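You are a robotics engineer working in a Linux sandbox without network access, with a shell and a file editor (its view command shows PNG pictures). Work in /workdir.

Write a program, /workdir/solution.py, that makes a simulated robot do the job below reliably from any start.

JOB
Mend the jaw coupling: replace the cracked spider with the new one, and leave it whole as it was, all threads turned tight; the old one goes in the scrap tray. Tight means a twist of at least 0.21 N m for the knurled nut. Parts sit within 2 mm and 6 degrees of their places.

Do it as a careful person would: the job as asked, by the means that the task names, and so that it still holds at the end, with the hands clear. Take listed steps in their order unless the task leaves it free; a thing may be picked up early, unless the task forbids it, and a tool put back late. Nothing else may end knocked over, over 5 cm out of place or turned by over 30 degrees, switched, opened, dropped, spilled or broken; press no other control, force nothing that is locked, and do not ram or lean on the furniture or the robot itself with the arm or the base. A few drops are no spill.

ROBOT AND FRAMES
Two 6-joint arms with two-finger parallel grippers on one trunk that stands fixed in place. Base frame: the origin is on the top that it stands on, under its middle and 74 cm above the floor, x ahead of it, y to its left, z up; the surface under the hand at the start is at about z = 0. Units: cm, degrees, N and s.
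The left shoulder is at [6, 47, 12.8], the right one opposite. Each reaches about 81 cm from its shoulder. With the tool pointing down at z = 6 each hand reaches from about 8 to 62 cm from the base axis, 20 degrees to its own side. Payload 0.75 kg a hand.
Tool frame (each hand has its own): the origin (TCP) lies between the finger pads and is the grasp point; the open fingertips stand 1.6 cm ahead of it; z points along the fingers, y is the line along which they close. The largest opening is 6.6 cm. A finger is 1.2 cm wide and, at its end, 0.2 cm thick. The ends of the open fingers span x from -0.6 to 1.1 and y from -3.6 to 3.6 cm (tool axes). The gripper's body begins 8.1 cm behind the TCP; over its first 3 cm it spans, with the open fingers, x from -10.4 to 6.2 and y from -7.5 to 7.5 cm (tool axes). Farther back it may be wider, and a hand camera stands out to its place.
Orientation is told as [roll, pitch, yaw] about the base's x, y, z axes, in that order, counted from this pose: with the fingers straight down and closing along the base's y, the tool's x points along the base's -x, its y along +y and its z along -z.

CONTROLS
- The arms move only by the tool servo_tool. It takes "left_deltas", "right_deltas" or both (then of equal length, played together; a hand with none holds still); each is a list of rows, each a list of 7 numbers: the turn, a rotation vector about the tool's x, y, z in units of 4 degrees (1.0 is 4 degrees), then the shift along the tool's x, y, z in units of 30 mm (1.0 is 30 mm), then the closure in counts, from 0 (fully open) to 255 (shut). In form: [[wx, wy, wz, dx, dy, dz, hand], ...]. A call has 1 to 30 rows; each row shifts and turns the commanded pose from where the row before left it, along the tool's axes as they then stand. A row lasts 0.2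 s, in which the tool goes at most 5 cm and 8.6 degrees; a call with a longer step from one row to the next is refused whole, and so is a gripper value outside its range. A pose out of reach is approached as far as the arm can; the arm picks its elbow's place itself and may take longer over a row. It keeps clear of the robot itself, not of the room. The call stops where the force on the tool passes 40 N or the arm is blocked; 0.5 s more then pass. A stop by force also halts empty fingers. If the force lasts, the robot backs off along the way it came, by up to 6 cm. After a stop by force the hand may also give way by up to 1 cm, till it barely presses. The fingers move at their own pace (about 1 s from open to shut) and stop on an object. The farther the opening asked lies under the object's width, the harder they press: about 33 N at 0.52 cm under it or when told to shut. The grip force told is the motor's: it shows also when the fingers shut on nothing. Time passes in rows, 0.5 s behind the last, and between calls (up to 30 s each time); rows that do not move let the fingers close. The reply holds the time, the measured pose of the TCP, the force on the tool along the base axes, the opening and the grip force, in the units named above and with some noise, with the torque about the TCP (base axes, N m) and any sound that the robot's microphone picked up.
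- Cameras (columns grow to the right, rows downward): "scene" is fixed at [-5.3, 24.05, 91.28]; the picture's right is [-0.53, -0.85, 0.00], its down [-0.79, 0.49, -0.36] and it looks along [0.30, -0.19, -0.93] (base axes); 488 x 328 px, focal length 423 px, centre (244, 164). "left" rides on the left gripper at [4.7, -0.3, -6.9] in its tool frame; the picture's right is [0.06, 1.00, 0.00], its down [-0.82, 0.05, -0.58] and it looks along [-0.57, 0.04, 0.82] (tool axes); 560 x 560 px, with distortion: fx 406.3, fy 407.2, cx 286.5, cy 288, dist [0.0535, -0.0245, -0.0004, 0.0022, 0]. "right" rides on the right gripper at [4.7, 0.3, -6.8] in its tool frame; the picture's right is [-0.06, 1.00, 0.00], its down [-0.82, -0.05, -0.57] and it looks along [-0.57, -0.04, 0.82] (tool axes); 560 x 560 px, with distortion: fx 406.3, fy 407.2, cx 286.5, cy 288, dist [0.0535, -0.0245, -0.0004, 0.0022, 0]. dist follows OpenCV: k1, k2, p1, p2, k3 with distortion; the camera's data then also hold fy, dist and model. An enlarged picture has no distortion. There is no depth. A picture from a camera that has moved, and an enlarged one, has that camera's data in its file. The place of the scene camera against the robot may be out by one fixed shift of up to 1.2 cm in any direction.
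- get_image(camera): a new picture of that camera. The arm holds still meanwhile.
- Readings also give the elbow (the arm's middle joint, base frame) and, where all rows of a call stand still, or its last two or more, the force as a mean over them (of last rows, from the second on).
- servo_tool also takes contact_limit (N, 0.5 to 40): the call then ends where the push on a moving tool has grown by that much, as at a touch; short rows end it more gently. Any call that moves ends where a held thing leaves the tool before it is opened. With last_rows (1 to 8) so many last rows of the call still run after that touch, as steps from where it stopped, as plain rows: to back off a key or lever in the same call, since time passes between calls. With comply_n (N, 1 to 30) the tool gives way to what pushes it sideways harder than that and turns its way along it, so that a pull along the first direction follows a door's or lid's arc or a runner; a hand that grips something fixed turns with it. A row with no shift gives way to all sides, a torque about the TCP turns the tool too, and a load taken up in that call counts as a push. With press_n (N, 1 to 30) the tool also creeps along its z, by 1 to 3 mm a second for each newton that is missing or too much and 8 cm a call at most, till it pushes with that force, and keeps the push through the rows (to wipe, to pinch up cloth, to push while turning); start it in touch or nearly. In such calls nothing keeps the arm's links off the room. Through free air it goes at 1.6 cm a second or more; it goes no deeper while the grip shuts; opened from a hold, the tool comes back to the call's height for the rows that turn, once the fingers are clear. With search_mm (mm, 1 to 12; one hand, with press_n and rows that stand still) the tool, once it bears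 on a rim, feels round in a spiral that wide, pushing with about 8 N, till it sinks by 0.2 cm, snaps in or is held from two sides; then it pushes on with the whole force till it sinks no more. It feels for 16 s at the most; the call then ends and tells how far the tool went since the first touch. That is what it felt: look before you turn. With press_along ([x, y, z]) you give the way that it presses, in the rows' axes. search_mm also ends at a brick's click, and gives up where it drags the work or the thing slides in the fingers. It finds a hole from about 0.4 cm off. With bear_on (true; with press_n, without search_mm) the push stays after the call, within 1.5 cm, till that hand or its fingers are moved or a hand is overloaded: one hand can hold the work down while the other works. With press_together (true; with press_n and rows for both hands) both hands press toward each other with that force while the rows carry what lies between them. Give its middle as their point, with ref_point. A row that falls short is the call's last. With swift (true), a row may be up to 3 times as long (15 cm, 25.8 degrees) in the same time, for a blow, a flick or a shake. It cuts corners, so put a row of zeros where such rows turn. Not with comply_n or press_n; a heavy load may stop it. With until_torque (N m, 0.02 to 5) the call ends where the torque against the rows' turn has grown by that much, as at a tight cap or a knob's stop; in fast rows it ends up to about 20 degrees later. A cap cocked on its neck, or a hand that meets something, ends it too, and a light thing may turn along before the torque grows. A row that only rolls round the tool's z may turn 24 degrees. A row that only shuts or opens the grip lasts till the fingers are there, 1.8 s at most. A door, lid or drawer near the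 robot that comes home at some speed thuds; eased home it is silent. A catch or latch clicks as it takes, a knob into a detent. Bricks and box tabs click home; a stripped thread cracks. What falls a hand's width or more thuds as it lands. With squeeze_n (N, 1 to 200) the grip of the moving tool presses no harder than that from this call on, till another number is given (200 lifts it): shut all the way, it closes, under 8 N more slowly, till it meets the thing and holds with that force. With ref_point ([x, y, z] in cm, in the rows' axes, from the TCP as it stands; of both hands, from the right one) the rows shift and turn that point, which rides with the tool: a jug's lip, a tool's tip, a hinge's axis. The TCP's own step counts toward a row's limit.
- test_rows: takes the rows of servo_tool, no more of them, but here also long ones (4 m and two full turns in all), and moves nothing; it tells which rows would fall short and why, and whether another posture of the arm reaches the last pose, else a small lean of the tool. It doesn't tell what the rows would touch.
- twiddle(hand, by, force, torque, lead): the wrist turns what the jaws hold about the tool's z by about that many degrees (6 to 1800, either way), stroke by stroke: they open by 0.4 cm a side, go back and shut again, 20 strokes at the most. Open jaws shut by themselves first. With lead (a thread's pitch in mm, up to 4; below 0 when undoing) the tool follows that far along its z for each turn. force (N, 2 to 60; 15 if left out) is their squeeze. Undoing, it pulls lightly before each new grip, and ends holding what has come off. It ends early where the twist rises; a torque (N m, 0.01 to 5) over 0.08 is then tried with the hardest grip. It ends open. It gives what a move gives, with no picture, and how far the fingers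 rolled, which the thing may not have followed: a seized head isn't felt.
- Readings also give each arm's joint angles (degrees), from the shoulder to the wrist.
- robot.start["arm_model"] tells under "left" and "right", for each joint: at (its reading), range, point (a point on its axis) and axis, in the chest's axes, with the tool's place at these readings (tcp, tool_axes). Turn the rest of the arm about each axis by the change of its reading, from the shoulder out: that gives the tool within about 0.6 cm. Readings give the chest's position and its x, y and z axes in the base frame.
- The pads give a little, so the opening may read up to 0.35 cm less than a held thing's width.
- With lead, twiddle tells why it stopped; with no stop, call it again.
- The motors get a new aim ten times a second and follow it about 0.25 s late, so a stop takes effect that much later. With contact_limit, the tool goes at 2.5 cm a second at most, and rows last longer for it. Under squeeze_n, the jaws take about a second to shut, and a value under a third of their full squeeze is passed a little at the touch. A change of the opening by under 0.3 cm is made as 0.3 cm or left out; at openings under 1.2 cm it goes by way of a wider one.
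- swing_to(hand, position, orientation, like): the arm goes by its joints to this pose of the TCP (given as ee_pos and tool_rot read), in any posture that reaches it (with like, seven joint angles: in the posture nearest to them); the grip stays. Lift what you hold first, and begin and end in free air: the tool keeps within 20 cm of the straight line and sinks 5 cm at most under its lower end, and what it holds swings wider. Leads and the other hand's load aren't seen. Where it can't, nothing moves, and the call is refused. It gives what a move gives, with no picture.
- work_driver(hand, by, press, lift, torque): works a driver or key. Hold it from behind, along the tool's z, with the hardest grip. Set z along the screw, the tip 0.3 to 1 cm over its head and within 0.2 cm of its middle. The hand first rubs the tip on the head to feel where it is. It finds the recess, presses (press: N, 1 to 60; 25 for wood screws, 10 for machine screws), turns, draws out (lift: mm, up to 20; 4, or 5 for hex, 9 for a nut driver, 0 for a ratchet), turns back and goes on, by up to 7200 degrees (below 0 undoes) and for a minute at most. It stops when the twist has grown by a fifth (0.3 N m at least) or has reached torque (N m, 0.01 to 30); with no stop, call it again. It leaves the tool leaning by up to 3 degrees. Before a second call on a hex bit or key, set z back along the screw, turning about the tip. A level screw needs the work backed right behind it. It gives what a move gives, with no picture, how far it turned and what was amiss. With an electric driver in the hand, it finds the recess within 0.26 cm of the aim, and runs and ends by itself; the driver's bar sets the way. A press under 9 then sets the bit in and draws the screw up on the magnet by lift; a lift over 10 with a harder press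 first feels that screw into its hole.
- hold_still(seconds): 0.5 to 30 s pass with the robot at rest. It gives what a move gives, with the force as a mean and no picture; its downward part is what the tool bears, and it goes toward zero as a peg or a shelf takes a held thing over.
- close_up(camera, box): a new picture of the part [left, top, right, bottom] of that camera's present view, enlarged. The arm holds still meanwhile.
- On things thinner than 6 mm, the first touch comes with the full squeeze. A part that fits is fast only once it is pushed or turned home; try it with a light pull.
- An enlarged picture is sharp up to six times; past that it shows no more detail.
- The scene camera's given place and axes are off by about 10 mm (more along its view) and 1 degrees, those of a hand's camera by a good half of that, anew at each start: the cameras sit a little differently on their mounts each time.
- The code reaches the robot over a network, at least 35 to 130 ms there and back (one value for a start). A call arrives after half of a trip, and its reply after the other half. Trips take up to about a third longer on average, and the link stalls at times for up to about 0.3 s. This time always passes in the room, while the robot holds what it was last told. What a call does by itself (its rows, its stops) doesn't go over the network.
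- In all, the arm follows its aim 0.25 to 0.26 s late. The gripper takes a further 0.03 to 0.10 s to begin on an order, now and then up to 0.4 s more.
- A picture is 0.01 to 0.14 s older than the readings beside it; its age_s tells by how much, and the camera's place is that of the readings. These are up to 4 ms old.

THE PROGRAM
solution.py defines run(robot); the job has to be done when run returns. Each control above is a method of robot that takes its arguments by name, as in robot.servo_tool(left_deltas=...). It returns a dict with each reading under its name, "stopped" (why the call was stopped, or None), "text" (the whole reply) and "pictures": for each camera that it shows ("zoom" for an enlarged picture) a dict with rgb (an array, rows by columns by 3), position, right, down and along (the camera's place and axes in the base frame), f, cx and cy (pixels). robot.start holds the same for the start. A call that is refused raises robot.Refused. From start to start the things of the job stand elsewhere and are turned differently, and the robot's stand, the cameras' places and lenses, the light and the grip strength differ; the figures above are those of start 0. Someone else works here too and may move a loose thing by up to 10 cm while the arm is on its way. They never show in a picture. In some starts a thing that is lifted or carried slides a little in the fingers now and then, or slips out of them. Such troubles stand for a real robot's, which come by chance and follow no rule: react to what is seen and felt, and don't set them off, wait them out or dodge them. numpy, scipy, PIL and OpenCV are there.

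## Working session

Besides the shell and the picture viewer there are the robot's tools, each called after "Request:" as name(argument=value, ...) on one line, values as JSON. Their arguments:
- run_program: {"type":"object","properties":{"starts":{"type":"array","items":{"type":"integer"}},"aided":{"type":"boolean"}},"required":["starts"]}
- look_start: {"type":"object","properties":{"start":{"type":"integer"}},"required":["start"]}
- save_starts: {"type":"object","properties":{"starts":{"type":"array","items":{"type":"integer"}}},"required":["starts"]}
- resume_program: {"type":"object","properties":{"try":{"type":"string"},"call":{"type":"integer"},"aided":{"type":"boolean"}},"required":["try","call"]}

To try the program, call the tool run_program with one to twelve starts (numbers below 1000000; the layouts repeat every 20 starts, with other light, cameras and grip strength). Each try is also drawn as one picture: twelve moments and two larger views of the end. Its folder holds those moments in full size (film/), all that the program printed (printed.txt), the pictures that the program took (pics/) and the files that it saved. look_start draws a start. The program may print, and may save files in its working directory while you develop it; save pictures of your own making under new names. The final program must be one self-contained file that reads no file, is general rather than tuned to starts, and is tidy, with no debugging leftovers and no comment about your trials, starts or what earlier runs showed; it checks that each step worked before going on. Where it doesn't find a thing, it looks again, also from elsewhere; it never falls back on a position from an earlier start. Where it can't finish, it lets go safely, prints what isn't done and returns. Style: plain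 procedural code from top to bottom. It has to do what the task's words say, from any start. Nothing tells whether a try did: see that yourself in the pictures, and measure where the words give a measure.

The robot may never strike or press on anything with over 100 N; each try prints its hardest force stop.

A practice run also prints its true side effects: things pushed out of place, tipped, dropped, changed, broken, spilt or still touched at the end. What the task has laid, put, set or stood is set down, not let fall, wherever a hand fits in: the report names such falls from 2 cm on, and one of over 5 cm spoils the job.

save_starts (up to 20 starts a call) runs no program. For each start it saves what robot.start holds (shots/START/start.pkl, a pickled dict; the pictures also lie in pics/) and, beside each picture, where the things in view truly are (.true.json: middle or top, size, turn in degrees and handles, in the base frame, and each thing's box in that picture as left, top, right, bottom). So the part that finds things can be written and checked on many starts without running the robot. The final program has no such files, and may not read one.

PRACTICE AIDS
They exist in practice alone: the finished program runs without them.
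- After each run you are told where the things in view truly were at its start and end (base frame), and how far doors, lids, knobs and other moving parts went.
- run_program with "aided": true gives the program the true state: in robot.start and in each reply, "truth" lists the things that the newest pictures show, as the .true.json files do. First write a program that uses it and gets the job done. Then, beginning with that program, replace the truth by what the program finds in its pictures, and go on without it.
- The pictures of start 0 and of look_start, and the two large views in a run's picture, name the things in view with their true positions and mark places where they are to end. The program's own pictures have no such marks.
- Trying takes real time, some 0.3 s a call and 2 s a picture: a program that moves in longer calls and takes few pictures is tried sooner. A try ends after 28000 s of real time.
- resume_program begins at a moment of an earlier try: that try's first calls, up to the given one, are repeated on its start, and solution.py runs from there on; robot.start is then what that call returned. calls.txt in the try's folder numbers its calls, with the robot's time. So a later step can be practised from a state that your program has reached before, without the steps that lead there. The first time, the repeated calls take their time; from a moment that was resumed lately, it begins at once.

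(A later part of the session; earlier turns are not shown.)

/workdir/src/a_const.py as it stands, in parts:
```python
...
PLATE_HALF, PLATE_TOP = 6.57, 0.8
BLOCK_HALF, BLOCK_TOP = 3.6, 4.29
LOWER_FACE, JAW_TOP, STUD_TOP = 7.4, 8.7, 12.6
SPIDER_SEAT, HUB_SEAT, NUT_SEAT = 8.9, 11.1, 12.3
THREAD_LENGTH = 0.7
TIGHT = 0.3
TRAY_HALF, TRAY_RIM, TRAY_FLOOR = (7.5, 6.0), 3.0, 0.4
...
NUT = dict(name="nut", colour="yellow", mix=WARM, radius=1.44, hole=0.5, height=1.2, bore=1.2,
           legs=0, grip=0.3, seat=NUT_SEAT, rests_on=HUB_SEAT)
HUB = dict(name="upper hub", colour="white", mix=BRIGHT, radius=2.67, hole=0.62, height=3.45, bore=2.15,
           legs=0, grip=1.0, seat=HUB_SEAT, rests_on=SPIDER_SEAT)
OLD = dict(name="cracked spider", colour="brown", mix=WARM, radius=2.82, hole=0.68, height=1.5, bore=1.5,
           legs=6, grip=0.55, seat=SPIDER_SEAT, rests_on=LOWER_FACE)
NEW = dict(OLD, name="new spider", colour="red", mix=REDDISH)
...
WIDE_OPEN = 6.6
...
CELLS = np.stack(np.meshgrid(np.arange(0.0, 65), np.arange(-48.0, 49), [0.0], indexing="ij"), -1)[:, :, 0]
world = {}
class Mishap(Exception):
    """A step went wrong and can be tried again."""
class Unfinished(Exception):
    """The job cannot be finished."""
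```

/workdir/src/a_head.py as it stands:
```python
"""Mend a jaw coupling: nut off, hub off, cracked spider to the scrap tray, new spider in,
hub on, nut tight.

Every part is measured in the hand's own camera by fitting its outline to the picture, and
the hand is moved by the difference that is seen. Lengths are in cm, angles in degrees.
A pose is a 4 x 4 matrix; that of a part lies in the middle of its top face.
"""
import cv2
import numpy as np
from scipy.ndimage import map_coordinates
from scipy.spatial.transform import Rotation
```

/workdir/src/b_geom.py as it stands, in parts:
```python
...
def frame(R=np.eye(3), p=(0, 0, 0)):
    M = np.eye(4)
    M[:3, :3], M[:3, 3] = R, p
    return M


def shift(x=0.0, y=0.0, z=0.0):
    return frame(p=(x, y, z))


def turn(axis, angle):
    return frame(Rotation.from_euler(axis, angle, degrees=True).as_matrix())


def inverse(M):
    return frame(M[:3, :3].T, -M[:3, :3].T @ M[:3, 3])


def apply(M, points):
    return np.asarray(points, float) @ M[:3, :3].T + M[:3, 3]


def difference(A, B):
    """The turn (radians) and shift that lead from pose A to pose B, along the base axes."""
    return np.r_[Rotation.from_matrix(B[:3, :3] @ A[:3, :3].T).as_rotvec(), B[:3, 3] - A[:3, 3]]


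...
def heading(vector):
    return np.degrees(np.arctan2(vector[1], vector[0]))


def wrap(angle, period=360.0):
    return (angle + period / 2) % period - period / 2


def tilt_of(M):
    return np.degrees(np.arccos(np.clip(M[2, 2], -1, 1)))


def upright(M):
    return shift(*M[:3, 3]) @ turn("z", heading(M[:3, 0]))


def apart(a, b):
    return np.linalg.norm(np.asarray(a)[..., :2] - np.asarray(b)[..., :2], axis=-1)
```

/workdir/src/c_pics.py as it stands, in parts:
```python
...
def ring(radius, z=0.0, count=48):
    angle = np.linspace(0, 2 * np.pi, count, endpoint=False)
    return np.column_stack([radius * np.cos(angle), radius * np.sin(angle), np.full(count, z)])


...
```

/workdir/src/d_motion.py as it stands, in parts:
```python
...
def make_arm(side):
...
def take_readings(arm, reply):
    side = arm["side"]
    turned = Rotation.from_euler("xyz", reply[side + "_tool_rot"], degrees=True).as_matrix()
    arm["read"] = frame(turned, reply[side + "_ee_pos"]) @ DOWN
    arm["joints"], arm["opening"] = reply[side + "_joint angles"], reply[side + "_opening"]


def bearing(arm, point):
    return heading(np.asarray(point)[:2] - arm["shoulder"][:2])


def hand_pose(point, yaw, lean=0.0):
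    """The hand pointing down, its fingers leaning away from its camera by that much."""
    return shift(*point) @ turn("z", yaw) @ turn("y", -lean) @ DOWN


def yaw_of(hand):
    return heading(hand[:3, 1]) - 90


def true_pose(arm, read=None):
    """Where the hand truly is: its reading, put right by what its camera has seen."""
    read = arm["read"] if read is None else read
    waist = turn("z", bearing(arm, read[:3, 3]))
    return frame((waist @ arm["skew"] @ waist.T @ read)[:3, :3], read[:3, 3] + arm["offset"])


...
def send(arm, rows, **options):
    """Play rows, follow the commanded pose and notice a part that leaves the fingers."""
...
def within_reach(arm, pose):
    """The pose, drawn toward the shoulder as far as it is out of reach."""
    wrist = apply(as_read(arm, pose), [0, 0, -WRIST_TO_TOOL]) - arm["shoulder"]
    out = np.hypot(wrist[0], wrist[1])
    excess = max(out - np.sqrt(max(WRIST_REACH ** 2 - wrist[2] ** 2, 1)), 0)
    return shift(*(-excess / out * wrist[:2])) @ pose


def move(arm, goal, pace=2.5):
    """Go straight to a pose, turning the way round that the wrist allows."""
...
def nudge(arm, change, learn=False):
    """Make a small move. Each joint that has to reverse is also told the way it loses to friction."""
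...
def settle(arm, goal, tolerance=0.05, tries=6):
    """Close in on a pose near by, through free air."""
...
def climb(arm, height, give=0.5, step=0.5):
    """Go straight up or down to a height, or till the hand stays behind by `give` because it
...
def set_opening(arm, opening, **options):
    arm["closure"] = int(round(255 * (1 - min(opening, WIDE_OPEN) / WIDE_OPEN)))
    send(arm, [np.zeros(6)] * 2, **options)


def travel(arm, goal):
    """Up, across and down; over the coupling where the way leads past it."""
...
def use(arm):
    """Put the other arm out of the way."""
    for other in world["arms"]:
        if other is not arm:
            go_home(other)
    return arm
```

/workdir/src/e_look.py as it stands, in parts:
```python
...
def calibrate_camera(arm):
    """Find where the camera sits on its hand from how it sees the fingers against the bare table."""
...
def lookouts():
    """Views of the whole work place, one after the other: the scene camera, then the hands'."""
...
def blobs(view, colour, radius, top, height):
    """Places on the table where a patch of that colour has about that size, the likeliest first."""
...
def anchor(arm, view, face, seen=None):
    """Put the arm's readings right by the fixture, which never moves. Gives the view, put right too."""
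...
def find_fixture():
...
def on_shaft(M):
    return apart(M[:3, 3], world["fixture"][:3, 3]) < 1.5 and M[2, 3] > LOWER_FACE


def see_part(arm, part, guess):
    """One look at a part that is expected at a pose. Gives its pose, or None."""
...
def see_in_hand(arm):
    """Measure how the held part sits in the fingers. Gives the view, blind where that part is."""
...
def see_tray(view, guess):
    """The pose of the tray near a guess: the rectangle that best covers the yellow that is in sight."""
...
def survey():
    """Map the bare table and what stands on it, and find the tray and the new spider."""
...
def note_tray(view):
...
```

```bash
cd /workdir; df -h . | tail -1; ls runs/010_start6 runs/010_start6/pics | head -30; cat > src/f_task.py <<'E'

# ---------------------------------------------------------------- choosing arm, place and turn

def by_nearness(point):
    return sorted(world["arms"], key=lambda arm: apart(arm["shoulder"], point))


def stretch(arm, point):
    """How far out a place is for an arm; the coupling counts for more, as it is high."""
    return apart(arm["shoulder"], point) - (0 if apart(point, world["fixture"][:3, 3]) < 1.5 else 3.5)


def arm_for(source, target):
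    """The arm that best reaches both places, or else the first."""
    best = min(world["arms"], key=lambda arm: max(stretch(arm, source), stretch(arm, target)))
    if max(stretch(best, source), stretch(best, target)) < 57.3:
        return best
    return by_nearness(source)[0]


def lean_for(arm, *places):
    """A far place is reached with the fingers leaning outward."""
    return float(np.clip(max(2.5 * (stretch(arm, place) - 50) * (stretch(arm, place) < 58) for place in places), 0, 18))


def box_points(half_x, half_y, z, spacing=1.5):
    xs, ys = [np.linspace(-half, half, int(2 * half / spacing) + 2) for half in (half_x, half_y)]
    return np.array([(x, y, z) for x in xs for y in ys])


def obstacles(part):
    """Points on the tops of everything that the hand must keep clear of."""
    fixture, rim = world["fixture"], box_points(*TRAY_HALF, TRAY_RIM)
    points = [world["tall"] + [0, 0, 30], ring(5.0, 30), apply(fixture, ring(2.9, STUD_TOP)),
              apply(fixture, box_points(BLOCK_HALF, BLOCK_HALF, BLOCK_TOP)),
              apply(fixture, box_points(PLATE_HALF, PLATE_HALF, PLATE_TOP)),
              apply(world["poses"]["tray"], rim[(np.abs(rim[:, :2]) == TRAY_HALF).any(1)])]
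    for other in (NUT, HUB, OLD, NEW):
        if other is not part and other["name"] in world["poses"]:
            points.append(apply(world["poses"][other["name"]], ring(other["radius"], 0, 12)))
    return np.vstack(points)


def roomiest(arm, part, hands):
    """Of those poses of the hand, the one that keeps best clear and turns the wrist least."""
    things = obstacles(part)
    if apart(hands[0][:3, 3], world["fixture"][:3, 3]) < 1.5:
        things = things[things[:, 2] > 20]
    hull = np.vstack([box_points(8.3, 7.5, -8.1, 3.0) - [2.1, 0, 0], box_points(2.5, 3, -4.5, 3.0) + [5.5, 0, 0]]
                     + [[(x, side * y, z)] * 4 for side in (1, -1) for x in (-0.6, 1.1)
                        for y, z in ((3.6, 1.6), (4.9, -1.5), (6.5, -4.5))])

    def cost(hand):
        points = apply(hand, hull)
        gaps = np.where(things[:, 2] > points[:, 2:] - 0.3, apart(points[:, None], things), 9).min(1)
        twist = abs(wrap(yaw_of(hand) - bearing(arm, hand[:3, 3])))
        high = shift(z=3) @ hand
        return ((np.maximum(2.5 - gaps, 0) ** 2).sum() + (twist / 60) ** 2 + 100 * (twist > 160)
                + 20 * apart(within_reach(arm, high)[:3, 3], high[:3, 3]))

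    return min(hands, key=cost)


def free_spot(part, arms):
    """A bare place near the coupling that those arms reach."""
    room = cv2.distanceTransform(np.uint8(world["free"]), cv2.DIST_L2, 5)
    things = obstacles(part)
    gaps = apart(CELLS[:, :, None], things)
    to_fixture = apart(CELLS, world["fixture"][:3, 3])
    shortfalls = [5.5 - room, 6.5 - gaps.min(2), 11 - gaps[:, :, things[:, 2] > 20].min(2), 14.5 - to_fixture]
    for arm in arms:
        out = apart(CELLS, arm["shoulder"])
        shortfalls += [out - (50 if len(arms) == 1 else 55), 28 - out, 3 * (out - 59)]
    cost = to_fixture + sum((np.maximum(shortfall, 0) * 2) ** 2 for shortfall in shortfalls)
    return CELLS.reshape(-1, 3)[cost.argmin()]


# ---------------------------------------------------------------- picking up and setting down

def grasp_pose(part, M, yaw, lean):
    """The hand on a part, about at that yaw; a spider is taken by two opposite legs."""
    twist = yaw - heading(M[:3, 0])
    if part["legs"]:
        twist -= wrap(twist - 30, 60)
    return M @ hand_pose((0, 0, 0.009 * lean - part["grip"]), twist, lean) @ shift(-0.2, 0, -1.0)


def guesses(part):
    """Where the part was last seen, then the shaft if it was near, then all that looks like it."""
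    last = world["poses"].get(part["name"])
    turned = np.eye(4) if last is None else frame(upright(last)[:3, :3])
    if last is not None:
        yield last if on_shaft(last) else shift(last[0, 3], last[1, 3], min(last[2, 3], part["height"] + 1)) @ turned
        if apart(last[:3, 3], world["fixture"][:3, 3]) < 8:
            yield shift(*world["fixture"][:2, 3], part["seat"]) @ turned
    for view in lookouts():
        for M in blobs(view, part["colour"], part["radius"], part["height"], 0.0 if part is HUB else part["height"])[:2]:
            yield M @ turned


def hover_over(part, target):
    """Find a part and stop over it, with the arm that suits the way to the target."""
    for guess in guesses(part):
        for _ in range(4):
            arm = use(arm_for(guess[:3, 3], target))
            arm["lean"] = lean_for(arm, guess[:3, 3], target)
            yaws = bearing(arm, guess[:3, 3]) + np.arange(-180, 180, 15)
            hand = roomiest(arm, part, [grasp_pose(part, upright(guess), yaw, arm["lean"]) for yaw in yaws])
            travel(arm, shift(z=3.5 if on_shaft(guess) else 6.5) @ hand)
            M = see_part(arm, part, guess)
            if M is None:
                break
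            turned_by = wrap(heading(M[:3, 0]) - heading(guess[:3, 0]), 60)
            if apart(M[:3, 3], guess[:3, 3]) < 2 and abs(turned_by) < 10:
                return arm, M
            guess = M
    raise Unfinished(f"the {part['name']} is nowhere to be seen")


def pick_up(arm, part, M):
    yaw = yaw_of(true_pose(arm))
    for above in (part["grip"] + 1.4, 0, 0, 0):
        goal = shift(z=above) @ grasp_pose(part, M, yaw, arm["lean"])
        if above == 0 and true_pose(arm)[2, 3] > goal[2, 3] + 1:
            settle(arm, shift(z=true_pose(arm)[2, 3] - goal[2, 3]) @ goal, 0.1)
            if not climb(arm, goal[2, 3] + 0.1, step=0.7):
                raise Mishap(f"the fingers met something beside the {part['name']}")
        settle(arm, goal, 0.15 if above else 0.05)
        seen = see_part(arm, part, M)
        if seen is None or apart(seen[:3, 3], M[:3, 3]) > 1.5:
            raise Mishap(f"the {part['name']} is no longer where it was")
        M = seen
        error = difference(true_pose(arm), grasp_pose(part, M, yaw, arm["lean"]))
        if above == 0 and np.linalg.norm(error[3:]) < 0.13:
            break
    set_opening(arm, 0)
    if abs(arm["opening"] + 0.1 - 2 * part["radius"]) > 0.35:
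        raise Mishap(f"the fingers did not close properly on the {part['name']}")
    arm["holds"], arm["in_hand"] = part, inverse(true_pose(arm)) @ M
    arm["in_hand"][1, 3] = 0
    if not on_shaft(M):
        move(arm, shift(z=4) @ true_pose(arm), pace=1.0)
    elif not climb(arm, true_pose(arm)[2, 3] + STUD_TOP + part["height"] + 0.8 - M[2, 3], give=1.6):
        let_go(arm)
        raise Mishap(f"the {part['name']} does not come off")


def let_go(arm):
    """Open the fingers and draw them up out of the way."""
    part, arm["holds"] = arm["holds"], None
    if part:
        world["poses"][part["name"]] = upright(true_pose(arm) @ arm["in_hand"])
    set_opening(arm, WIDE_OPEN)
    if true_pose(arm)[2, 3] < 15:
        move(arm, shift(z=3) @ true_pose(arm), pace=1.0)


def holding_at(arm, point, yaw):
    """The pose of the hand that has the held part upright at a point, with that yaw of its own."""
    return shift(*point) @ turn("z", yaw) @ inverse(arm["in_hand"])


def held_pose(arm):
    return true_pose(arm) @ arm["in_hand"]


def set_down(arm, place, floor=0.0):
    """Lower the held part till it stands, and let go. Tells whether the place was free."""
    part = arm["holds"]
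    rest = np.r_[place[:2], floor + part["height"]]
    hand = roomiest(arm, part, [holding_at(arm, rest, yaw) for yaw in range(0, 360, 15)])
    yaw = heading((hand @ arm["in_hand"])[:3, 0])
    travel(arm, shift(z=4) @ hand)
    see_in_hand(arm)
    settle(arm, holding_at(arm, rest + [0, 0, 3.5], yaw), 0.2)
    climb(arm, holding_at(arm, rest, yaw)[2, 3] - 2.0)
    if held_pose(arm)[2, 3] > rest[2] + 1.1:
        move(arm, shift(z=4) @ true_pose(arm))
        return False
    let_go(arm)
    return True


def put_aside(arm, arms):
    """Set the held part down on the bare table, in reach of those arms."""
    for _ in range(4):
        spot = free_spot(arm["holds"], arms)
        if set_down(arm, spot):
            return
        world["free"] &= apart(CELLS, spot) > 3
    raise Unfinished(f"there is no free place for the {arm['holds']['name']}")


def put_in_tray(arm):
    for _ in range(5):
        tray = world["poses"]["tray"]
        yaw = bearing(arm, tray[:3, 3])
        travel(arm, hand_pose(apply(shift(*tray[:2, 3]) @ turn("z", yaw), [-5, 0, 14]), yaw))
        seen = see_tray(see_in_hand(arm), tray)
        if seen is None:
            break
        world["poses"]["tray"] = seen
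        if stretch(arm, seen[:3, 3]) > 57.3:
            return put_aside(arm, world["arms"])
        if apart(seen[:3, 3], tray[:3, 3]) < 2.5 and set_down(arm, seen[:3, 3], TRAY_FLOOR):
            return
    put_aside(arm, [arm])
    if not any(note_tray(view) for view in lookouts()):
        raise Unfinished("the scrap tray is nowhere to be seen")


def centre_over_stud(arm, point, yaw):
    """Bring the held part to a point over the stud, looking until it is there."""
    for _ in range(4):
        settle(arm, holding_at(arm, point, yaw), 0.04)
        anchor(arm, see_in_hand(arm), world["open_face"])
        if apart(held_pose(arm)[:3, 3], point) < 0.07 and tilt_of(held_pose(arm)) < 0.8:
            return


def put_on_shaft(arm):
    """Slide the held part down the shaft, turning it a little where its jaws or legs do not mesh."""
    part = arm["holds"]
    axis = world["fixture"][:3, 3]
    period, twists, meshes_at = {
        NUT["name"]: (10, [], NUT_SEAT + THREAD_LENGTH),
        HUB["name"]: (120, [0, 7, -7, 15, 23, 31, 39, 47, 55, 63, -15, -23, -31, -39, -47], SPIDER_SEAT + HUB["height"]),
    }.get(part["name"], (60, [0, 4, -4, 8, -8], JAW_TOP + NEW["height"]))
    clear, entry = STUD_TOP + part["height"] + 0.8, STUD_TOP + part["bore"] + 0.4
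    yaw = min(world["seat_yaw"] + np.arange(0, 360, period),
              key=lambda yaw: abs(wrap(yaw_of(holding_at(arm, axis, yaw)) - bearing(arm, axis))))

    def lower_to(z, **options):
        return climb(arm, true_pose(arm)[2, 3] + z - held_pose(arm)[2, 3], **options)

    travel(arm, holding_at(arm, axis + [0, 0, clear + 0.7], yaw))
    anchor(arm, see_in_hand(arm), world["open_face"])
    settle(arm, holding_at(arm, axis + [0, 0, clear], yaw), 0.15)
    for aside in np.vstack([np.zeros((2, 3)), ring(0.13, 0, 5), ring(0.26, 0, 7)]):
        centre_over_stud(arm, axis + aside + [0, 0, entry], yaw)
        if lower_to(meshes_at + 0.35, give=0.9):
            break
        lower_to(entry, give=1.6)
    else:
        lower_to(clear, give=1.6)
        put_aside(arm, [arm])
        raise Mishap(f"the {part['name']} does not go over the stud")
    for twist in twists:
        held = held_pose(arm)
        wanted = shift(*held[:3, 3]) @ turn("z", yaw + twist) @ inverse(arm["in_hand"])
        nudge(arm, difference(true_pose(arm), wanted))
        lower_to(part["seat"] - 0.5, give=0.7, step=0.4)
        if held_pose(arm)[2, 3] < part["seat"] + 0.45:
            break
        lower_to(meshes_at + 0.3, give=1.6)
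    else:
        lower_to(meshes_at - 0.5, step=0.3)
    let_go(arm)


def bring(part, target, has_arrived, deliver):
    """Fetch a part from wherever it is and deliver it, till it is seen to have arrived. A part
    that no one arm can take all the way is handed on by way of the table."""
    for _ in range(10):
        try:
            arm, M = hover_over(part, target())
            if has_arrived(M):
                return arm
            if part is NUT and on_shaft(M):
                unscrew(arm)
                arm, M = hover_over(part, target())
            pick_up(arm, part, M)
            if stretch(arm, target()) < 57.3:
                deliver(arm)
            else:
                put_aside(arm, world["arms"])
        except Mishap as mishap:
            recover(mishap)
    raise Unfinished(f"the {part['name']} could not be brought to its place")


def recover(mishap):
    print(f"Trying again: {mishap}.")
    for arm in world["arms"]:
        if arm["holds"]:
            put_aside(arm, [arm])
        elif arm["closure"] or true_pose(arm)[2, 3] < 15:
            let_go(arm)


# ---------------------------------------------------------------- the nut

def roll(arm, angle, pace=20.0, **options):
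    """Turn the wrist alone, counterclockwise as seen from above."""
    count = int(np.ceil(abs(angle) / pace)) + 1
    return send(arm, [np.array([0, 0, -angle / count / 4, 0, 0, 0])] * count, **options)


def grip_nut(arm, twist):
    """Shut the fingers on the nut, on its axis, with the wrist at that twist. Gives the nut's height."""
    axis = world["fixture"][:3, 3]
    yaw = bearing(arm, axis) + twist
    height = world["poses"][NUT["name"]][2, 3]
    if true_pose(arm)[2, 3] > height + 1.5:
        settle(arm, hand_pose(axis + [0, 0, height + 2.0], yaw_of(true_pose(arm))), 0.1)
        if not climb(arm, height + 0.8):
            raise Mishap("the fingers met something beside the nut")
    set_opening(arm, 2 * NUT["radius"] + 1.5)
    roll(arm, twist - wrap(yaw_of(true_pose(arm)) - bearing(arm, axis)))
    M = see_part(arm, NUT, world["poses"][NUT["name"]])
    if M is None or not on_shaft(M):
        raise Mishap("the nut is not on the stud")
    settle(arm, hand_pose(axis + [0, 0, M[2, 3] + 1.0 - NUT["grip"]], yaw), 0.07)
    set_opening(arm, 0)
    if abs(arm["opening"] + 0.1 - 2 * NUT["radius"]) > 0.35:
        raise Mishap("the fingers did not close properly on the nut")
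    return M[2, 3]


def unscrew(arm):
    for _ in range(14):
        height = grip_nut(arm, -150)
        roll(arm, 300, pace=15)
        if height > NUT_SEAT + THREAD_LENGTH - 0.1:
            break
    set_opening(arm, 2 * NUT["radius"] + 1.5)
    roll(arm, -150)
    let_go(arm)


def screw_down(arm):
    for _ in range(14):
        height = grip_nut(arm, 150)
        nudge(arm, np.array([0, 0, 0, 0, 0, -0.15]))
        reply = roll(arm, -300, pace=12, until_torque=0.12)
        if reply["stopped"]:
            break
    grip_nut(arm, 60)
    reply = world["robot"].twiddle(hand=arm["side"], by=180, force=30, torque=TIGHT, lead=1.25)
    take_readings(arm, reply)
    arm["aim"] = arm["read"]
    let_go(arm)


# ---------------------------------------------------------------- the job

def at_coupling():
    return world["fixture"][:3, 3]


def lies_aside(M):
    return M[2, 3] < 4.5 and apart(M[:3, 3], at_coupling()) > 9


def in_tray(M):
    return (np.abs(apply(inverse(world["poses"]["tray"]), M[:3, 3])[:2]) < np.subtract(TRAY_HALF, 1.5)).all()


def sits_below(height):
    return lambda M: on_shaft(M) and M[2, 3] < height


def get_ready():
    world["arms"] = [make_arm("right"), make_arm("left")]
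    for arm in world["arms"]:
        calibrate_camera(arm)
    find_fixture()
    survey()
    for part in (NUT, HUB, OLD):
        world["poses"][part["name"]] = world["fixture"] @ shift(z=part["seat"])


def take_off(part):
    world["open_face"] = part["rests_on"] if part is NUT else SPIDER_SEAT
    bring(part, at_coupling, lies_aside, lambda arm: put_aside(arm, [arm]))


def scrap_old_spider():
    def tray():
        return world["poses"]["tray"][:3, 3]

    _, M = hover_over(OLD, tray())
    fixture_yaw = heading(world["fixture"][:3, 0])
    world["slot_yaw"] = fixture_yaw + 30 * round((heading(M[:3, 0]) - fixture_yaw) / 30)
    bring(OLD, tray, in_tray, put_in_tray)


def put_on(part, yaw, height):
    world["open_face"], world["seat_yaw"] = part["rests_on"], yaw
    return bring(part, at_coupling, sits_below(height), put_on_shaft)


def run(robot):
    world.clear()
    world.update(robot=robot, arms=[], poses={})
    get_ready()
    take_off(NUT)
    take_off(HUB)
    scrap_old_spider()
    put_on(NEW, world["slot_yaw"], SPIDER_SEAT + 0.3)
    put_on(HUB, heading(world["fixture"][:3, 0]), HUB_SEAT + 0.3)
    arm = put_on(NUT, 0, NUT_SEAT + THREAD_LENGTH + 0.35)
    screw_down(arm)
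    use(None)
E
cat > dev/hooks.py <<'E'


# ======== DEV HOOKS
import pickle as _pk, traceback as _tb, time as _time
np.set_printoptions(suppress=True, linewidth=200)
_D = dict(n=0, t=0, looks=[], truth=None, depth=0, calls=0)
def _f(M):
    if M is None: return 'None'
    return f"{M[:3,3].round(2)} yaw {heading(M[:3,0]):.1f} tilt {tilt_of(M):.1f}"
def _log(*a): print(f"[{_D['calls']} {_D['t']:.0f}s]" + ' ' * _D['depth'], *a)
def _truth(name):
    key = {'nut': 'knurled nut', 'upper hub': 'upper coupling hub', 'tray': 'scrap tray'}.get(name, name)
    for t in _D['truth'] or []:
        if t['name'] == key: return f"TRUE {t['centre']} {t['yaw']} {t['tilt']}"
    return ''
class _Robot:
    def __init__(s, r): s.r = r; s.start = r.start; s.Refused = r.Refused
    def __getattr__(s, k):
        def call(**kw):
            rep = getattr(s.r, k)(**kw); _D['calls'] += 1
            _D['t'] = rep.get('time', _D['t'])
            if rep.get('pictures'):
                _D['truth'] = rep.get('truth'); _D['pic'] = list(rep['pictures'].values())[0]
            extra = [l for l in rep['text'].split('\n') if not l.startswith(('left_', 'right_', 'time', 'chest', 'left joints', 'right joints'))]
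            if k not in ('get_image', 'close_up') and (rep.get('stopped') or k != 'servo_tool' or 'reach' in rep['text'] or 'eard' in rep['text'] or 'ound' in rep['text']):
                _log('!!', k, rep.get('stopped'), extra)
            _D['rep'] = rep
            return rep
        return call
def _wrap(name, before=None, after=None):
    fn = globals()[name]
    def w(*a, **k):
        c0 = _D['calls']
        if before: _log(name, before(*a, **k)); _D['depth'] += 1
        try: r = fn(*a, **k)
        finally:
            if before: _D['depth'] -= 1
        if after:
            s = after(r, _D['calls'] - c0, *a, **k)
            if s is not None: _log(name, '->', s)
        return r
    globals()[name] = w
def _look_after(v, n, arm):
    p = {k: x for k, x in _D['pic'].items() if k != 'rgb'}
    p['png'] = cv2.imencode('.png', _D['pic']['rgb'])[1]
    _D['looks'].append(dict(call=_D['calls'], pic=p, arm={k: (x.copy() if hasattr(x, 'copy') else x) for k, x in arm.items()}, truth=_D['truth'],
                            face=world.get('open_face'), fixture=world.get('fixture'), poses=dict(world['poses'])))
_wrap('look', after=_look_after)
_q = []
_fit0 = fit
def fit(*a, **k):
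    r = _fit0(*a, **k); _q.append(r[1]); return r
def _qs():
    s = f"q {max(_q):.2f}/{len(_q)}" if _q else ''; _q.clear(); return s
def _err(arm, goal):
    e = difference(true_pose(arm), goal); return f"{e[3:].round(2)} {np.degrees(e[:3]).round(1)}"
_wrap('calibrate_camera', after=lambda r, n, arm: (arm['side'], _qs(), difference(arm['given_mount'], arm['mount']).round(3).tolist()))
_wrap('fit_fixture', after=lambda r, n, v, s, face, d: f"{_qs()} " + ('None' if r is None else f"{_f(r @ shift(z=12.6))}"))
_wrap('meet_fixture', before=lambda arm, g: (arm['side'], _f(g)), after=lambda r, n, arm, g: (r, arm['offset'].round(2).tolist(), np.degrees(difference(np.eye(4), arm['skew'])[:3]).round(1).tolist()))
_wrap('see_part', after=lambda r, n, arm, part, g: f"{part['name']} {_qs()} {_f(r)} {_truth(part['name'])}")
_wrap('see_in_hand', after=lambda r, n, arm: f"{_qs()} {arm['in_hand'][:3,3].round(2)} at {_f(held_pose(arm))} {_truth(arm['holds']['name'])}")
_wrap('see_tray', after=lambda r, n, v, g: f"{_f(r)} {_truth('tray')}")
_wrap('settle', after=lambda r, n, arm, goal, *a, **k: f"n={n} {_err(arm, goal)}" + (f" band {np.degrees(arm['band']).round(2)}" if n > 4 else '') if n > 3 or _V else None)
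_wrap('climb', after=lambda r, n, arm, h, **k: f"{r} n={n} to {h:.2f} at {true_pose(arm)[:3,3].round(2)}" + (f" part {_f(held_pose(arm))}" if arm['holds'] else ''))
_wrap('survey', after=lambda r, n: ({k: _f(M) for k, M in world['poses'].items()}, len(world['tall'])))
_wrap('free_spot', after=lambda r, n, *a: r)
_wrap('roll', after=lambda r, n, arm, angle, *a, **k: f"{angle:.0f} q6 {arm['joints'][6]} op {arm['opening']} T {r[arm['side'] + '_torque']} F {r[arm['side'] + '_ft_force']} at {true_pose(arm)[:3,3].round(2)}" if arm['closure'] == 255 else None)
_wrap('hover_over', before=lambda part, t: part['name'], after=lambda r, n, part, t: f"{r[0]['side']} yaw {yaw_of(true_pose(r[0])):.0f} lean {r[0]['lean']:.0f}")
_wrap('pick_up', before=lambda arm, part, M: part['name'], after=lambda r, n, arm, *a: f"opening {arm['opening']}")
for _n in ('put_on_shaft', 'put_in_tray', 'unscrew', 'screw_down'): _wrap(_n, before=lambda arm: arm['side'])
_wrap('set_down', before=lambda arm, p, *a: p.round(1))
def _ckpt(*a, **k):
    _pk.dump({k: x for k, x in world.items() if k != 'robot'}, open(f"ckpt_{_D['calls']}.pkl", 'wb')); return 'CKPT'
for _n in ('take_off', 'scrap_old_spider', 'put_on', 'screw_down'): _wrap(_n, before=_ckpt)
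_V = True
_run0 = run
def _restore(robot, path):
    world.clear(); world.update(_pk.load(open(path, 'rb'))); world['robot'] = robot
    for arm in world['arms']:
        if arm['holds']: arm['holds'] = [p for p in (NUT, HUB, OLD, NEW) if p['name'] == arm['holds']['name']][0]
def run(robot):
    robot = _Robot(robot)
    try: (globals().get('_experiment') or _run0)(robot)
    except Exception: print(_tb.format_exc())
    finally:
        _pk.dump(_D['looks'], open('looks.pkl', 'wb')); _ckpt(); _log('end; cpu', round(_time.process_time()))
E
cat > build.sh <<'E'
#!/bin/bash
# build.sh [final | dev [experiment.py]]
cd /workdir
cat src/a_head.py src/a_const.py src/b_geom.py src/c_pics.py src/d_motion.py src/e_look.py src/f_task.py > solution.py
if [ "$1" != final ]; then cat dev/hooks.py >> solution.py; [ -n "$2" ] && cat $2 >> solution.py; fi
python -c "import ast;ast.parse(open('solution.py').read())" && wc -l solution.py
E
chmod +x build.sh; ./build.sh dev; python -m pyflakes solution.py 2>&1 | head; python -c "import solution"
```

```text
/dev/vda        252G  1.6G   80G   2% /
runs/010_start6:
calls.txt
film
film.png
pics
printed.txt
rec.pkl
solution.py

runs/010_start6/pics:
096_scene.json
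096_scene.png
099_right.json
099_right.png
100_scene.json
100_scene.png
102_right.json
102_right.png
106_right.json
106_right.png
107_zoom.json
107_zoom.png
113_right.json
113_right.png
117_right.json
117_right.png
119_right.json
119_right.png
121_scene.json
121_scene.png
1275 solution.py
python3.13: No module named pyflakes
```

Request:
run_program(starts=[3], aided=true)

```text
start 3: the program ran to its end; ended at 604 s after 559 calls; force stops 0; side effects: none; picture: runs/011_start3/film.png
truly, at the start (base frame, cm): new spider middle [20.4, -11.6, 0.8], turned 135.0 degrees; upper coupling hub middle [29.0, 0.0, 9.4], turned -90.0 degrees; knurled nut middle [29.0, 0.0, 11.7], turned -90.0 degrees; cracked spider middle [29.0, 0.0, 8.2], turned -90.0 degrees; scrap top [29.2, 16.4, 0.4], turned -92.0 degrees; scrap tray middle [29.2, 16.4, 1.5], turned -92.0 degrees; leaflet middle [53.9, 5.5, 13.3], turned -100.0 degrees
truly, at the end (base frame, cm): new spider middle [20.4, -11.6, 0.8], turned 135.0 degrees; upper coupling hub middle [16.6, 13.2, 1.7], turned -104.0 degrees; knurled nut middle [15.9, 5.0, 0.6], turned 116.0 degrees; cracked spider middle [17.8, 22.1, 0.8], turned -58.0 degrees; scrap top [29.2, 16.4, 0.4], turned -92.0 degrees; scrap tray middle [29.2, 16.4, 1.5], turned -92.0 degrees; leaflet middle [53.9, 5.5, 13.3], turned -100.0 degrees
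23 568s]   see_part -> cracked spider q 0.88/1 [17.9  22.47  1.59] yaw 30.6 tilt 0.4 TRUE [17.5, 21.8, 0.8] -59.0 0
Trying again: the fingers did not close properly on the cracked spider.
[526 573s]  hover_over cracked spider
[528 574s]   see_part -> cracked spider q 0.87/1 [18.06 22.6   1.58] yaw 30.7 tilt 0.1 TRUE [17.7, 21.9, 0.8] -59.0 0
[528 574s]  hover_over -> left yaw -59 lean 0
[528 574s]  pick_up cracked spider
[530 577s]   settle -> n=2 [-0.    0.08 -0.13] [ 0.   0.1 -0.1]
[531 577s]   see_part -> cracked spider q 0.90/1 [18.08 22.62  1.57] yaw 30.6 tilt 0.3 TRUE [17.7, 21.9, 0.8] -59.0 0
[531 577s]   settle -> n=0 [-0.06  0.04  0.  ] [ 0.3  0.4 -0.2]
[534 580s]   climb -> True n=3 to 2.12 at [18.06 22.66  2.02]
[538 584s]   settle -> n=4 [ 0.03  0.03 -0.02] [-0.  -0.2 -0.2]
[539 584s]   see_part -> cracked spider q 0.89/1 [18.05 22.62  1.61] yaw 30.6 tilt 0.3 TRUE [17.7, 21.9, 0.8] -59.0 0
Trying again: the fingers did not close properly on the cracked spider.
[542 588s]  hover_over cracked spider
[544 589s]   see_part -> cracked spider q 0.87/1 [18.19 22.69  1.55] yaw 31.1 tilt 0.1 TRUE [17.8, 22.0, 0.8] -58.0 0
[544 589s]  hover_over -> left yaw -59 lean 0
[544 589s]  pick_up cracked spider
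[545 591s]   settle -> n=1 [-0.02  0.14 -0.09] [0.6 0.3 0.4]
[546 591s]   see_part -> cracked spider q 0.90/1 [18.18 22.68  1.54] yaw 31.1 tilt 0.3 TRUE [17.8, 22.0, 0.8] -58.0 0
[550 594s]   settle -> n=4 [-0.05  0.01 -0.11] [-0.2 -0.2 -0.1]
[553 597s]   climb -> True n=3 to 2.09 at [18.24 22.54  2.03]
[555 599s]   settle -> n=2 [0.01 0.   0.01] [ 0.1 -0.   0.2]
[556 599s]   see_part -> cracked spider q 0.89/1 [18.18 22.68  1.62] yaw 31.1 tilt 0.2 TRUE [17.8, 22.0, 0.8] -58.0 0
Trying again: the fingers did not close properly on the cracked spider.
Traceback (most recent call last):
  File "solution.py", line 1272, in run
    try: (globals().get('_experiment') or _run0)(robot)
         ~~~~~~~~~~~~~~~~~~~~~~~~~~~~~~~~~~~~~~~^^^^^^^
  File "solution.py", line 1184, in run
    scrap_old_spider()
    ~~~~~~~~~~~~~~~~^^
  File "solution.py", line 1224, in w
    try: r = fn(*a, **k)
             ~~^^^^^^^^^
  File "solution.py", line 1170, in scrap_old_spider
    bring(OLD, tray, in_tray, put_in_tray)
    ~~~~~^^^^^^^^^^^^^^^^^^^^^^^^^^^^^^^^^
  File "solution.py", line 1064, in bring
    raise Unfinished(f"the {part['name']} could not be brought to its place")
<run_path>.Unfinished: the cracked spider could not be brought to its place

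[559 604s] end; cpu 19
```

```bash
cd /workdir; wc -l src/*; grep -n "" runs/011_start3/printed.txt | sed -n 1,150p | cut -c1-190
```

```text
   55 src/a_const.py
   12 src/a_head.py
   53 src/b_geom.py
  228 src/c_pics.py
  195 src/d_motion.py
  242 src/e_look.py
  404 src/f_task.py
 1189 total
1:[6 7s] calibrate_camera -> ('right', 'q 1.00/1', [0.008, 0.004, 0.006, 0.516, -0.877, 0.167])
2:[12 14s] calibrate_camera -> ('left', 'q 1.00/1', [-0.015, 0.003, -0.005, 0.112, -0.404, -1.144])
3:[13 14s] meet_fixture ('left', '[32.1   1.4   4.29] yaw 0.0 tilt 0.0')
4:[16 19s]  fit_fixture -> q 0.96/14 [29.36  0.62 12.39] yaw -0.4 tilt 1.5
5:[16 19s] meet_fixture -> (True, [0.0, 0.25, 0.06], [-0.8, -1.3, -0.0])
6:[16 19s] meet_fixture ('right', '[29.36  0.66  0.  ] yaw -0.4 tilt 0.0')
7:[21 29s]  fit_fixture -> q 0.89/10 [28.61  0.06 12.72] yaw 1.1 tilt 1.7
8:[21 29s] meet_fixture -> (True, [0.47, 0.79, -0.07], [-1.6, 0.4, -1.5])
9:[24 34s] see_tray -> [34.12 16.83  0.  ] yaw 90.0 tilt 0.0 TRUE [29.2, 16.4, 1.5] -92.0 0
10:[36 50s] survey -> ({'tray': '[34.12 16.83  0.  ] yaw 90.0 tilt 0.0', 'new spider': '[ 25.08 -11.36   1.5 ] yaw 0.0 tilt 0.0'}, 542)
11:[36 50s] take_off CKPT
12:[36 50s]  hover_over nut
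13:[39 53s]   fit_fixture -> q 0.99/1 [29.37  0.68 12.48] yaw -0.4 tilt 0.1
14:[39 53s]   see_part -> nut q 0.82/1 [29.36  0.66 12.25] yaw -0.4 tilt 0.5 TRUE [29.0, 0.0, 11.7] -90.0 0
15:[39 53s]  hover_over -> left yaw -63 lean 5
16:[39 53s]  unscrew left
17:[41 55s]   settle -> n=2 [0.02 0.02 0.03] [-0.  -0.1  0.2]
18:[43 57s]   climb -> True n=2 to 13.05 at [29.43  0.57 12.97]
19:[45 61s]   !! servo_tool stopped in row 5 (left hand): the held thing left the tool; the commanded pose is now the measured one ['stopped in row 5 (left hand): the held thing left the too
20:[46 61s]   fit_fixture -> q 0.78/1 [29.42  0.64 12.73] yaw -0.5 tilt 0.4
21:[46 61s]   see_part -> nut q 0.80/1 [29.26  0.58 12.22] yaw -0.4 tilt 0.6 TRUE [29.0, 0.0, 11.7] -89.0 0
22:[49 67s]   !! servo_tool stopped in row 5 (left hand): the arm was blocked (hand on something outside); the commanded pose is now the measured one ['stops so far: 1', 'stopped in row 5 (l
23:[52 71s]   settle -> n=6 [-2.22 -0.79 -0.68] [ 0.3  1.2 -2.2] band [0.31 0.83 0.1  0.29 0.5  0.43]
24:Trying again: the fingers did not close properly on the nut.
25:[55 75s]  hover_over nut
26:[58 81s]   fit_fixture -> q 1.00/1 [29.29  0.73 12.54] yaw -0.2 tilt 0.5
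27:[58 81s]   see_part -> nut q 0.81/1 [29.36  0.65 12.26] yaw -0.4 tilt 0.5 TRUE [29.0, 0.0, 11.7] -92.0 0
28:[58 81s]  hover_over -> left yaw -64 lean 5
29:[58 81s]  unscrew left
30:[62 85s]   settle -> n=4 [-0.05 -0.   -0.01] [ 0.3  0.1 -0.3]
31:[65 88s]   climb -> True n=3 to 13.06 at [29.4   0.65 12.93]
32:[68 91s]   fit_fixture -> q 0.89/1 [29.39  0.49 12.68] yaw -0.8 tilt 0.4
33:[68 91s]   see_part -> nut q 0.64/11 [29.38  0.68 12.31] yaw -0.4 tilt 1.9 TRUE [29.0, 0.0, 11.7] -92.0 0
34:[74 97s]   settle -> n=6 [-0.09 -0.02  0.  ] [-0.  -0.1 -0.1] band [0.28 0.84 0.58 0.06 0.19 0.18]
35:[76 103s]   roll -> 300 q6 149.0 op 2.82 T [-0.14, -0.1, -0.07] F [-0.4, -1.5, -2.8] at [29.17  0.6  13.14]
36:[79 109s]   fit_fixture -> q 0.86/1 [29.37  0.67 12.55] yaw -0.3 tilt 0.0
37:[79 109s]   see_part -> nut q 0.71/11 [29.38  0.69 12.43] yaw -0.4 tilt 2.5 TRUE [29.0, 0.0, 11.8] -153.0 0
38:[83 112s]   settle -> n=4 [ 0.04  0.04 -0.06] [-0.2 -0.3  0. ]
39:[85 118s]   roll -> 300 q6 149.7 op 2.82 T [0.03, 0.19, -0.08] F [-0.5, 3.2, 3.8] at [29.19  0.62 13.23]
40:[88 124s]   fit_fixture -> q 0.87/1 [29.34  0.68 12.64] yaw -0.5 tilt 0.1
41:[88 124s]   see_part -> nut q 0.69/11 None TRUE [29.0, 0.0, 11.9] 146.0 0
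42:Trying again: the nut is not on the stud.
43:[90 126s]  hover_over nut
44:[93 132s]   fit_fixture -> q 0.99/1 [29.39  0.72 12.51] yaw 0.3 tilt 0.3
45:[93 132s]   see_part -> nut q 0.82/1 [29.36  0.65 12.45] yaw -0.4 tilt 0.3 TRUE [29.0, 0.0, 11.9] 146.0 0
46:[93 132s]  hover_over -> left yaw -64 lean 5
47:[93 132s]  unscrew left
48:[95 134s]   settle -> n=2 [ 0.07 -0.04  0.03] [0.5 0.2 0.1]
49:[98 136s]   climb -> True n=3 to 13.25 at [29.33  0.67 13.24]
50:[101 140s]   fit_fixture -> q 0.90/1 [29.32  0.56 12.62] yaw -1.0 tilt 0.4
51:[101 140s]   see_part -> nut q 0.72/11 [29.38  0.68 12.55] yaw -0.4 tilt 1.5 TRUE [29.0, 0.0, 11.9] 146.0 0
52:[103 142s]   settle -> n=2 [-0.01  0.04  0.03] [-0.1 -0.  -0.2]
53:[105 148s]   roll -> 300 q6 149.0 op 2.82 T [0.03, 0.18, -0.04] F [-2.0, 3.3, 2.1] at [29.21  0.6  13.29]
54:[108 154s]   fit_fixture -> q 0.85/1 [29.38  0.71 12.67] yaw -0.4 tilt 0.1
55:[108 154s]   see_part -> nut q 0.67/11 [29.34  0.69 12.58] yaw -0.4 tilt 2.3 TRUE [29.0, 0.0, 12.0] 84.0 0
56:[114 160s]   settle -> n=6 [-0.02  0.11  0.03] [-0.   0.2  0.1] band [0.31 1.04 0.87 0.11 0.28 0.09]
57:[116 166s]   roll -> 300 q6 149.3 op 2.82 T [0.1, 0.24, -0.06] F [-1.9, 2.2, 2.4] at [29.17  0.46 13.3 ]
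58:[119 172s]   fit_fixture -> q 0.87/1 [29.34  0.74 12.59] yaw -0.3 tilt 0.3
59:[119 172s]   see_part -> nut q 0.74/3 [29.39  0.66 12.78] yaw -0.4 tilt 0.9 TRUE [29.0, 0.0, 12.1] 23.0 0
60:[124 176s]   settle -> n=5 [0.01 0.03 0.04] [-0.5 -0.   0.2] band [0.31 0.84 0.49 0.06 0.06 0.24]
61:[126 182s]   roll -> 300 q6 149.5 op 2.82 T [0.05, 0.27, -0.07] F [-0.9, 4.0, 1.3] at [29.18  0.58 13.49]
62:[129 188s]   fit_fixture -> q 0.87/1 [29.38  0.57 12.59] yaw -0.6 tilt 0.3
63:[129 188s]   see_part -> nut q 0.74/4 [29.35  0.67 12.82] yaw -0.4 tilt 1.7 TRUE [29.0, 0.0, 12.2] -36.0 0
64:[135 193s]   settle -> n=6 [-0.02 -0.1  -0.06] [0.2 0.  0.1] band [0.38 0.94 0.71 0.06 0.32 0.23]
65:[137 200s]   roll -> 300 q6 149.3 op 2.82 T [-0.07, -0.18, -0.06] F [-0.8, -4.0, 0.3] at [29.18  0.61 13.67]
66:[140 205s]   fit_fixture -> q 0.88/1 [29.35  0.66 12.63] yaw -0.4 tilt 0.1
67:[140 205s]   see_part -> nut q 0.73/9 [29.36  0.68 12.95] yaw -0.4 tilt 1.5 TRUE [29.0, 0.0, 12.3] -96.0 0
68:[146 211s]   settle -> n=6 [-0.05  0.03 -0.04] [ 0.1 -0.2  0.2] band [0.31 0.73 0.37 0.06 0.06 0.28]
69:[148 217s]   roll -> 300 q6 148.6 op 2.82 T [0.06, 0.15, -0.08] F [-3.0, 2.6, 2.7] at [29.17  0.51 13.7 ]
70:[152 224s]  hover_over nut
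71:[154 224s]   fit_fixture -> q 0.98/1 [29.33  0.84 12.51] yaw 0.1 tilt 0.4
72:[154 224s]   see_part -> nut q 0.84/1 [29.36  0.66 13.  ] yaw -0.4 tilt 0.8 TRUE [29.0, 0.0, 12.4] -157.0 0
73:[154 224s]  hover_over -> left yaw -64 lean 5
74:[154 224s]  pick_up nut
75:[155 226s]   settle -> n=1 [-0.05  0.02  0.04] [-0.1  0.4  0. ]
76:[156 226s]   fit_fixture -> q 0.99/1 [29.35  0.67 12.58] yaw -0.4 tilt 0.1
77:[156 226s]   see_part -> nut q 0.83/1 [29.37  0.65 12.99] yaw -0.4 tilt 0.3 TRUE [29.0, 0.0, 12.4] -157.0 0
78:[158 227s]   settle -> n=2 [ 0.01  0.   -0.05] [-0.7 -0.1  0.1]
79:[161 230s]   climb -> True n=3 to 13.84 at [29.36  0.72 13.66]
80:[167 235s]   settle -> n=6 [ 0.06 -0.11  0.32] [-0.8 -0.4 -0.2] band [0.34 0.68 0.27 0.06 0.06 0.24]
81:[168 235s]   fit_fixture -> q 0.96/1 [29.34  0.63 12.62] yaw -0.4 tilt 0.0
82:[168 235s]   see_part -> nut q 0.87/1 [29.36  0.65 13.01] yaw -0.4 tilt 0.1 TRUE [29.0, 0.0, 12.4] -157.0 0
83:[174 242s]   settle -> n=6 [ 0.15 -0.13 -0.  ] [-0.1 -0.3 -0. ] band [0.33 0.77 0.31 0.06 0.06 0.11]
84:[175 242s]   fit_fixture -> q 0.96/1 [29.37  0.67 12.61] yaw -0.4 tilt 0.0
85:[175 242s]   see_part -> nut q 0.86/1 [29.36  0.66 13.01] yaw -0.4 tilt 0.1 TRUE [29.0, 0.0, 12.4] -157.0 0
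86:[181 247s]   settle -> n=6 [ 0.04 -0.02 -0.07] [-0.1  0.3  0.2] band [0.32 0.68 0.33 0.06 0.07 0.06]
87:[182 247s]   fit_fixture -> q 0.98/1 [29.32  0.63 12.56] yaw -0.4 tilt 0.0
88:[182 247s]   see_part -> nut q 0.86/1 [29.36  0.65 13.01] yaw -0.4 tilt 0.2 TRUE [29.0, 0.0, 12.4] -157.0 0
89:[188 253s]   climb -> False n=5 to 15.40 at [29.29  0.64 14.2 ] part [29.24  0.74 13.4 ] yaw -0.4 tilt 0.9
90:Trying again: the nut does not come off.
91:[190 256s]  hover_over nut
92:[192 257s]   fit_fixture -> q 0.99/1 [29.39  0.72 12.66] yaw -0.3 tilt 0.0
93:[192 257s]   see_part -> nut q 0.84/1 [29.36  0.65 12.98] yaw -0.4 tilt 0.5 TRUE [29.0, 0.0, 12.4] -154.0 0
94:[192 257s]  hover_over -> left yaw -64 lean 5
95:[192 257s]  unscrew left
96:[196 261s]   settle -> n=4 [ 0.03 -0.03  0.19] [0.2 0.  0. ]
97:[198 263s]   climb -> True n=2 to 13.78 at [29.35  0.77 13.84]
98:[201 266s]   fit_fixture -> q 0.85/1 [29.42  0.43 12.62] yaw -0.8 tilt 0.5
99:[201 266s]   see_part -> nut q 0.69/11 [29.36  0.68 13.04] yaw -0.4 tilt 2.2 TRUE [29.0, 0.0, 12.4] -154.0 0
100:[204 269s]   settle -> n=3 [ 0.01 -0.03  0.02] [-0.  -0.1 -0. ]
101:[206 276s]   roll -> 300 q6 149.6 op 2.82 T [0.02, 0.03, -0.04] F [0.8, -3.6, -0.4] at [29.18  0.61 13.85]
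102:[210 282s]  hover_over nut
103:[212 283s]   fit_fixture -> q 0.98/1 [29.3   0.89 12.52] yaw 0.0 tilt 0.5
104:[212 283s]   see_part -> nut q 0.82/1 [29.38  0.68 13.02] yaw -0.4 tilt 0.7 TRUE [29.0, 0.0, 12.4] 145.0 0
105:[212 283s]  hover_over -> left yaw -63 lean 5
106:[212 283s]  pick_up nut
107:[213 284s]   settle -> n=1 [-0.06 -0.1  -0.08] [0.5 0.5 0.1]
108:[214 284s]   fit_fixture -> q 0.99/1 [29.33  0.71 12.67] yaw -0.4 tilt 0.1
109:[214 284s]   see_part -> nut q 0.85/1 [29.39  0.67 13.01] yaw -0.4 tilt 0.3 TRUE [29.0, 0.0, 12.4] 145.0 0
110:[215 285s]   settle -> n=1 [ 0.04 -0.01  0.1 ] [-0.1 -0.3 -0.1]
111:[217 287s]   climb -> True n=2 to 13.87 at [29.33  0.36 13.73]
112:[223 293s]   settle -> n=6 [ 0.1  -0.01  0.31] [-0.2 -0.2 -0.1] band [0.35 0.66 0.52 0.2  0.07 0.29]
113:[224 293s]   fit_fixture -> q 0.98/1 [29.37  0.6  12.56] yaw -0.5 tilt 0.2
114:[224 293s]   see_part -> nut q 0.86/1 [29.39  0.67 13.03] yaw -0.4 tilt 0.1 TRUE [29.0, 0.0, 12.4] 145.0 0
115:[229 298s]   settle -> n=5 [0.02 0.02 0.02] [ 0.  -0.1  0.1] band [0.35 0.75 0.49 0.17 0.06 0.24]
116:[230 298s]   fit_fixture -> q 0.96/1 [29.4   0.69 12.61] yaw -0.3 tilt 0.0
117:[230 298s]   see_part -> nut q 0.84/1 [29.39  0.67 13.03] yaw -0.4 tilt 0.3 TRUE [29.0, 0.0, 12.4] 145.0 0
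118:[235 303s]   climb -> True n=4 to 15.32 at [29.43  0.54 15.48] part [29.35  0.7  14.76] yaw -0.3 tilt 0.3
119:[235 303s]  pick_up -> opening 2.83
120:[235 303s]  free_spot -> [16.  6.  0.]
121:[235 303s]  set_down [16.  6.  0.]
122:[238 307s]   see_in_hand -> q 0.67/36 [ 0.71 -0.06  0.35] at [16.33  6.46  6.52] yaw -28.8 tilt 16.5 TRUE [15.9, 5.2, 5.6] 116.0 1
123:[241 311s]   settle -> n=3 [-0.02 -0.05 -0.07] [ 0.2 -0.2  0.9]
124:[249 318s]   climb -> False n=8 to -0.60 at [16.12  5.12  2.07] part [16.12  5.89  1.85] yaw -30.9 tilt 0.8
125:[251 321s]  hover_over nut
126:[253 322s]   see_part -> nut q 0.85/1 [16.3   5.8   1.37] yaw -30.9 tilt 0.7 TRUE [15.9, 5.0, 0.6] 116.0 0
127:[253 322s]  hover_over -> left yaw -92 lean 5
128:[253 322s] take_off CKPT
129:[253 322s]  hover_over upper hub
130:[257 326s]   fit_fixture -> q 0.99/1 [29.29  0.64 12.53] yaw -0.3 tilt 0.1
131:[257 326s]   see_part -> upper hub q 0.81/1 [29.38  0.66 11.09] yaw -0.4 tilt 0.3 TRUE [29.0, 0.0, 9.4] -90.0 0
132:[257 326s]  hover_over -> left yaw -63 lean 5
133:[257 326s]  pick_up upper hub
134:[260 330s]   settle -> n=3 [ 0.02 -0.04  0.04] [-0.6 -0.5 -0.4]
135:[261 330s]   fit_fixture -> q 1.00/1 [29.35  0.68 12.71] yaw -0.4 tilt 0.0
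136:[261 330s]   see_part -> upper hub q 0.77/1 [29.39  0.66 11.07] yaw -0.4 tilt 0.1 TRUE [29.0, 0.0, 9.4] -90.0 0
137:[264 333s]   settle -> n=3 [-0.07 -0.01  0.06] [ 0.   0.2 -0.1]
138:[267 335s]   climb -> True n=3 to 11.23 at [29.55  0.55 11.18]
139:[273 342s]   settle -> n=6 [ 0.09 -0.07  0.29] [-0.2 -0.3 -0.2] band [0.27 0.77 0.53 0.09 0.11 0.3 ]
140:[274 342s]   fit_fixture -> q 0.99/1 [29.36  0.65 12.57] yaw -0.4 tilt 0.0
141:[274 342s]   see_part -> upper hub q 0.86/1 [29.4   0.65 11.07] yaw -0.4 tilt 0.1 TRUE [29.0, 0.0, 9.4] -90.0 0
142:[280 348s]   settle -> n=6 [ 0.2  -0.28  0.36] [-1.  -0.5  0.4] band [0.36 0.76 0.27 0.07 0.06 0.21]
143:[281 348s]   fit_fixture -> q 0.99/1 [29.38  0.66 12.61] yaw -0.4 tilt 0.0
144:[281 348s]   see_part -> upper hub q 0.85/1 [29.4   0.65 11.08] yaw -0.4 tilt 0.1 TRUE [29.0, 0.0, 9.4] -90.0 0
145:[287 354s]   settle -> n=6 [-0.06  0.15 -0.06] [0.4 0.3 0.2] band [0.39 0.74 0.31 0.16 0.15 0.26]
146:[288 354s]   fit_fixture -> q 0.98/1 [29.34  0.71 12.58] yaw -0.4 tilt 0.0
147:[288 354s]   see_part -> upper hub q 0.83/1 [29.4   0.63 11.07] yaw -0.4 tilt 0.1 TRUE [29.0, 0.0, 9.4] -90.0 0
148:[300 365s]   climb -> True n=11 to 16.96 at [29.52  0.49 17.13] part [29.39  0.75 17.03] yaw -0.2 tilt 0.8
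149:[300 365s]  pick_up -> opening 5.3
150:[300 365s]  free_spot -> [17. 14.  0.]
```

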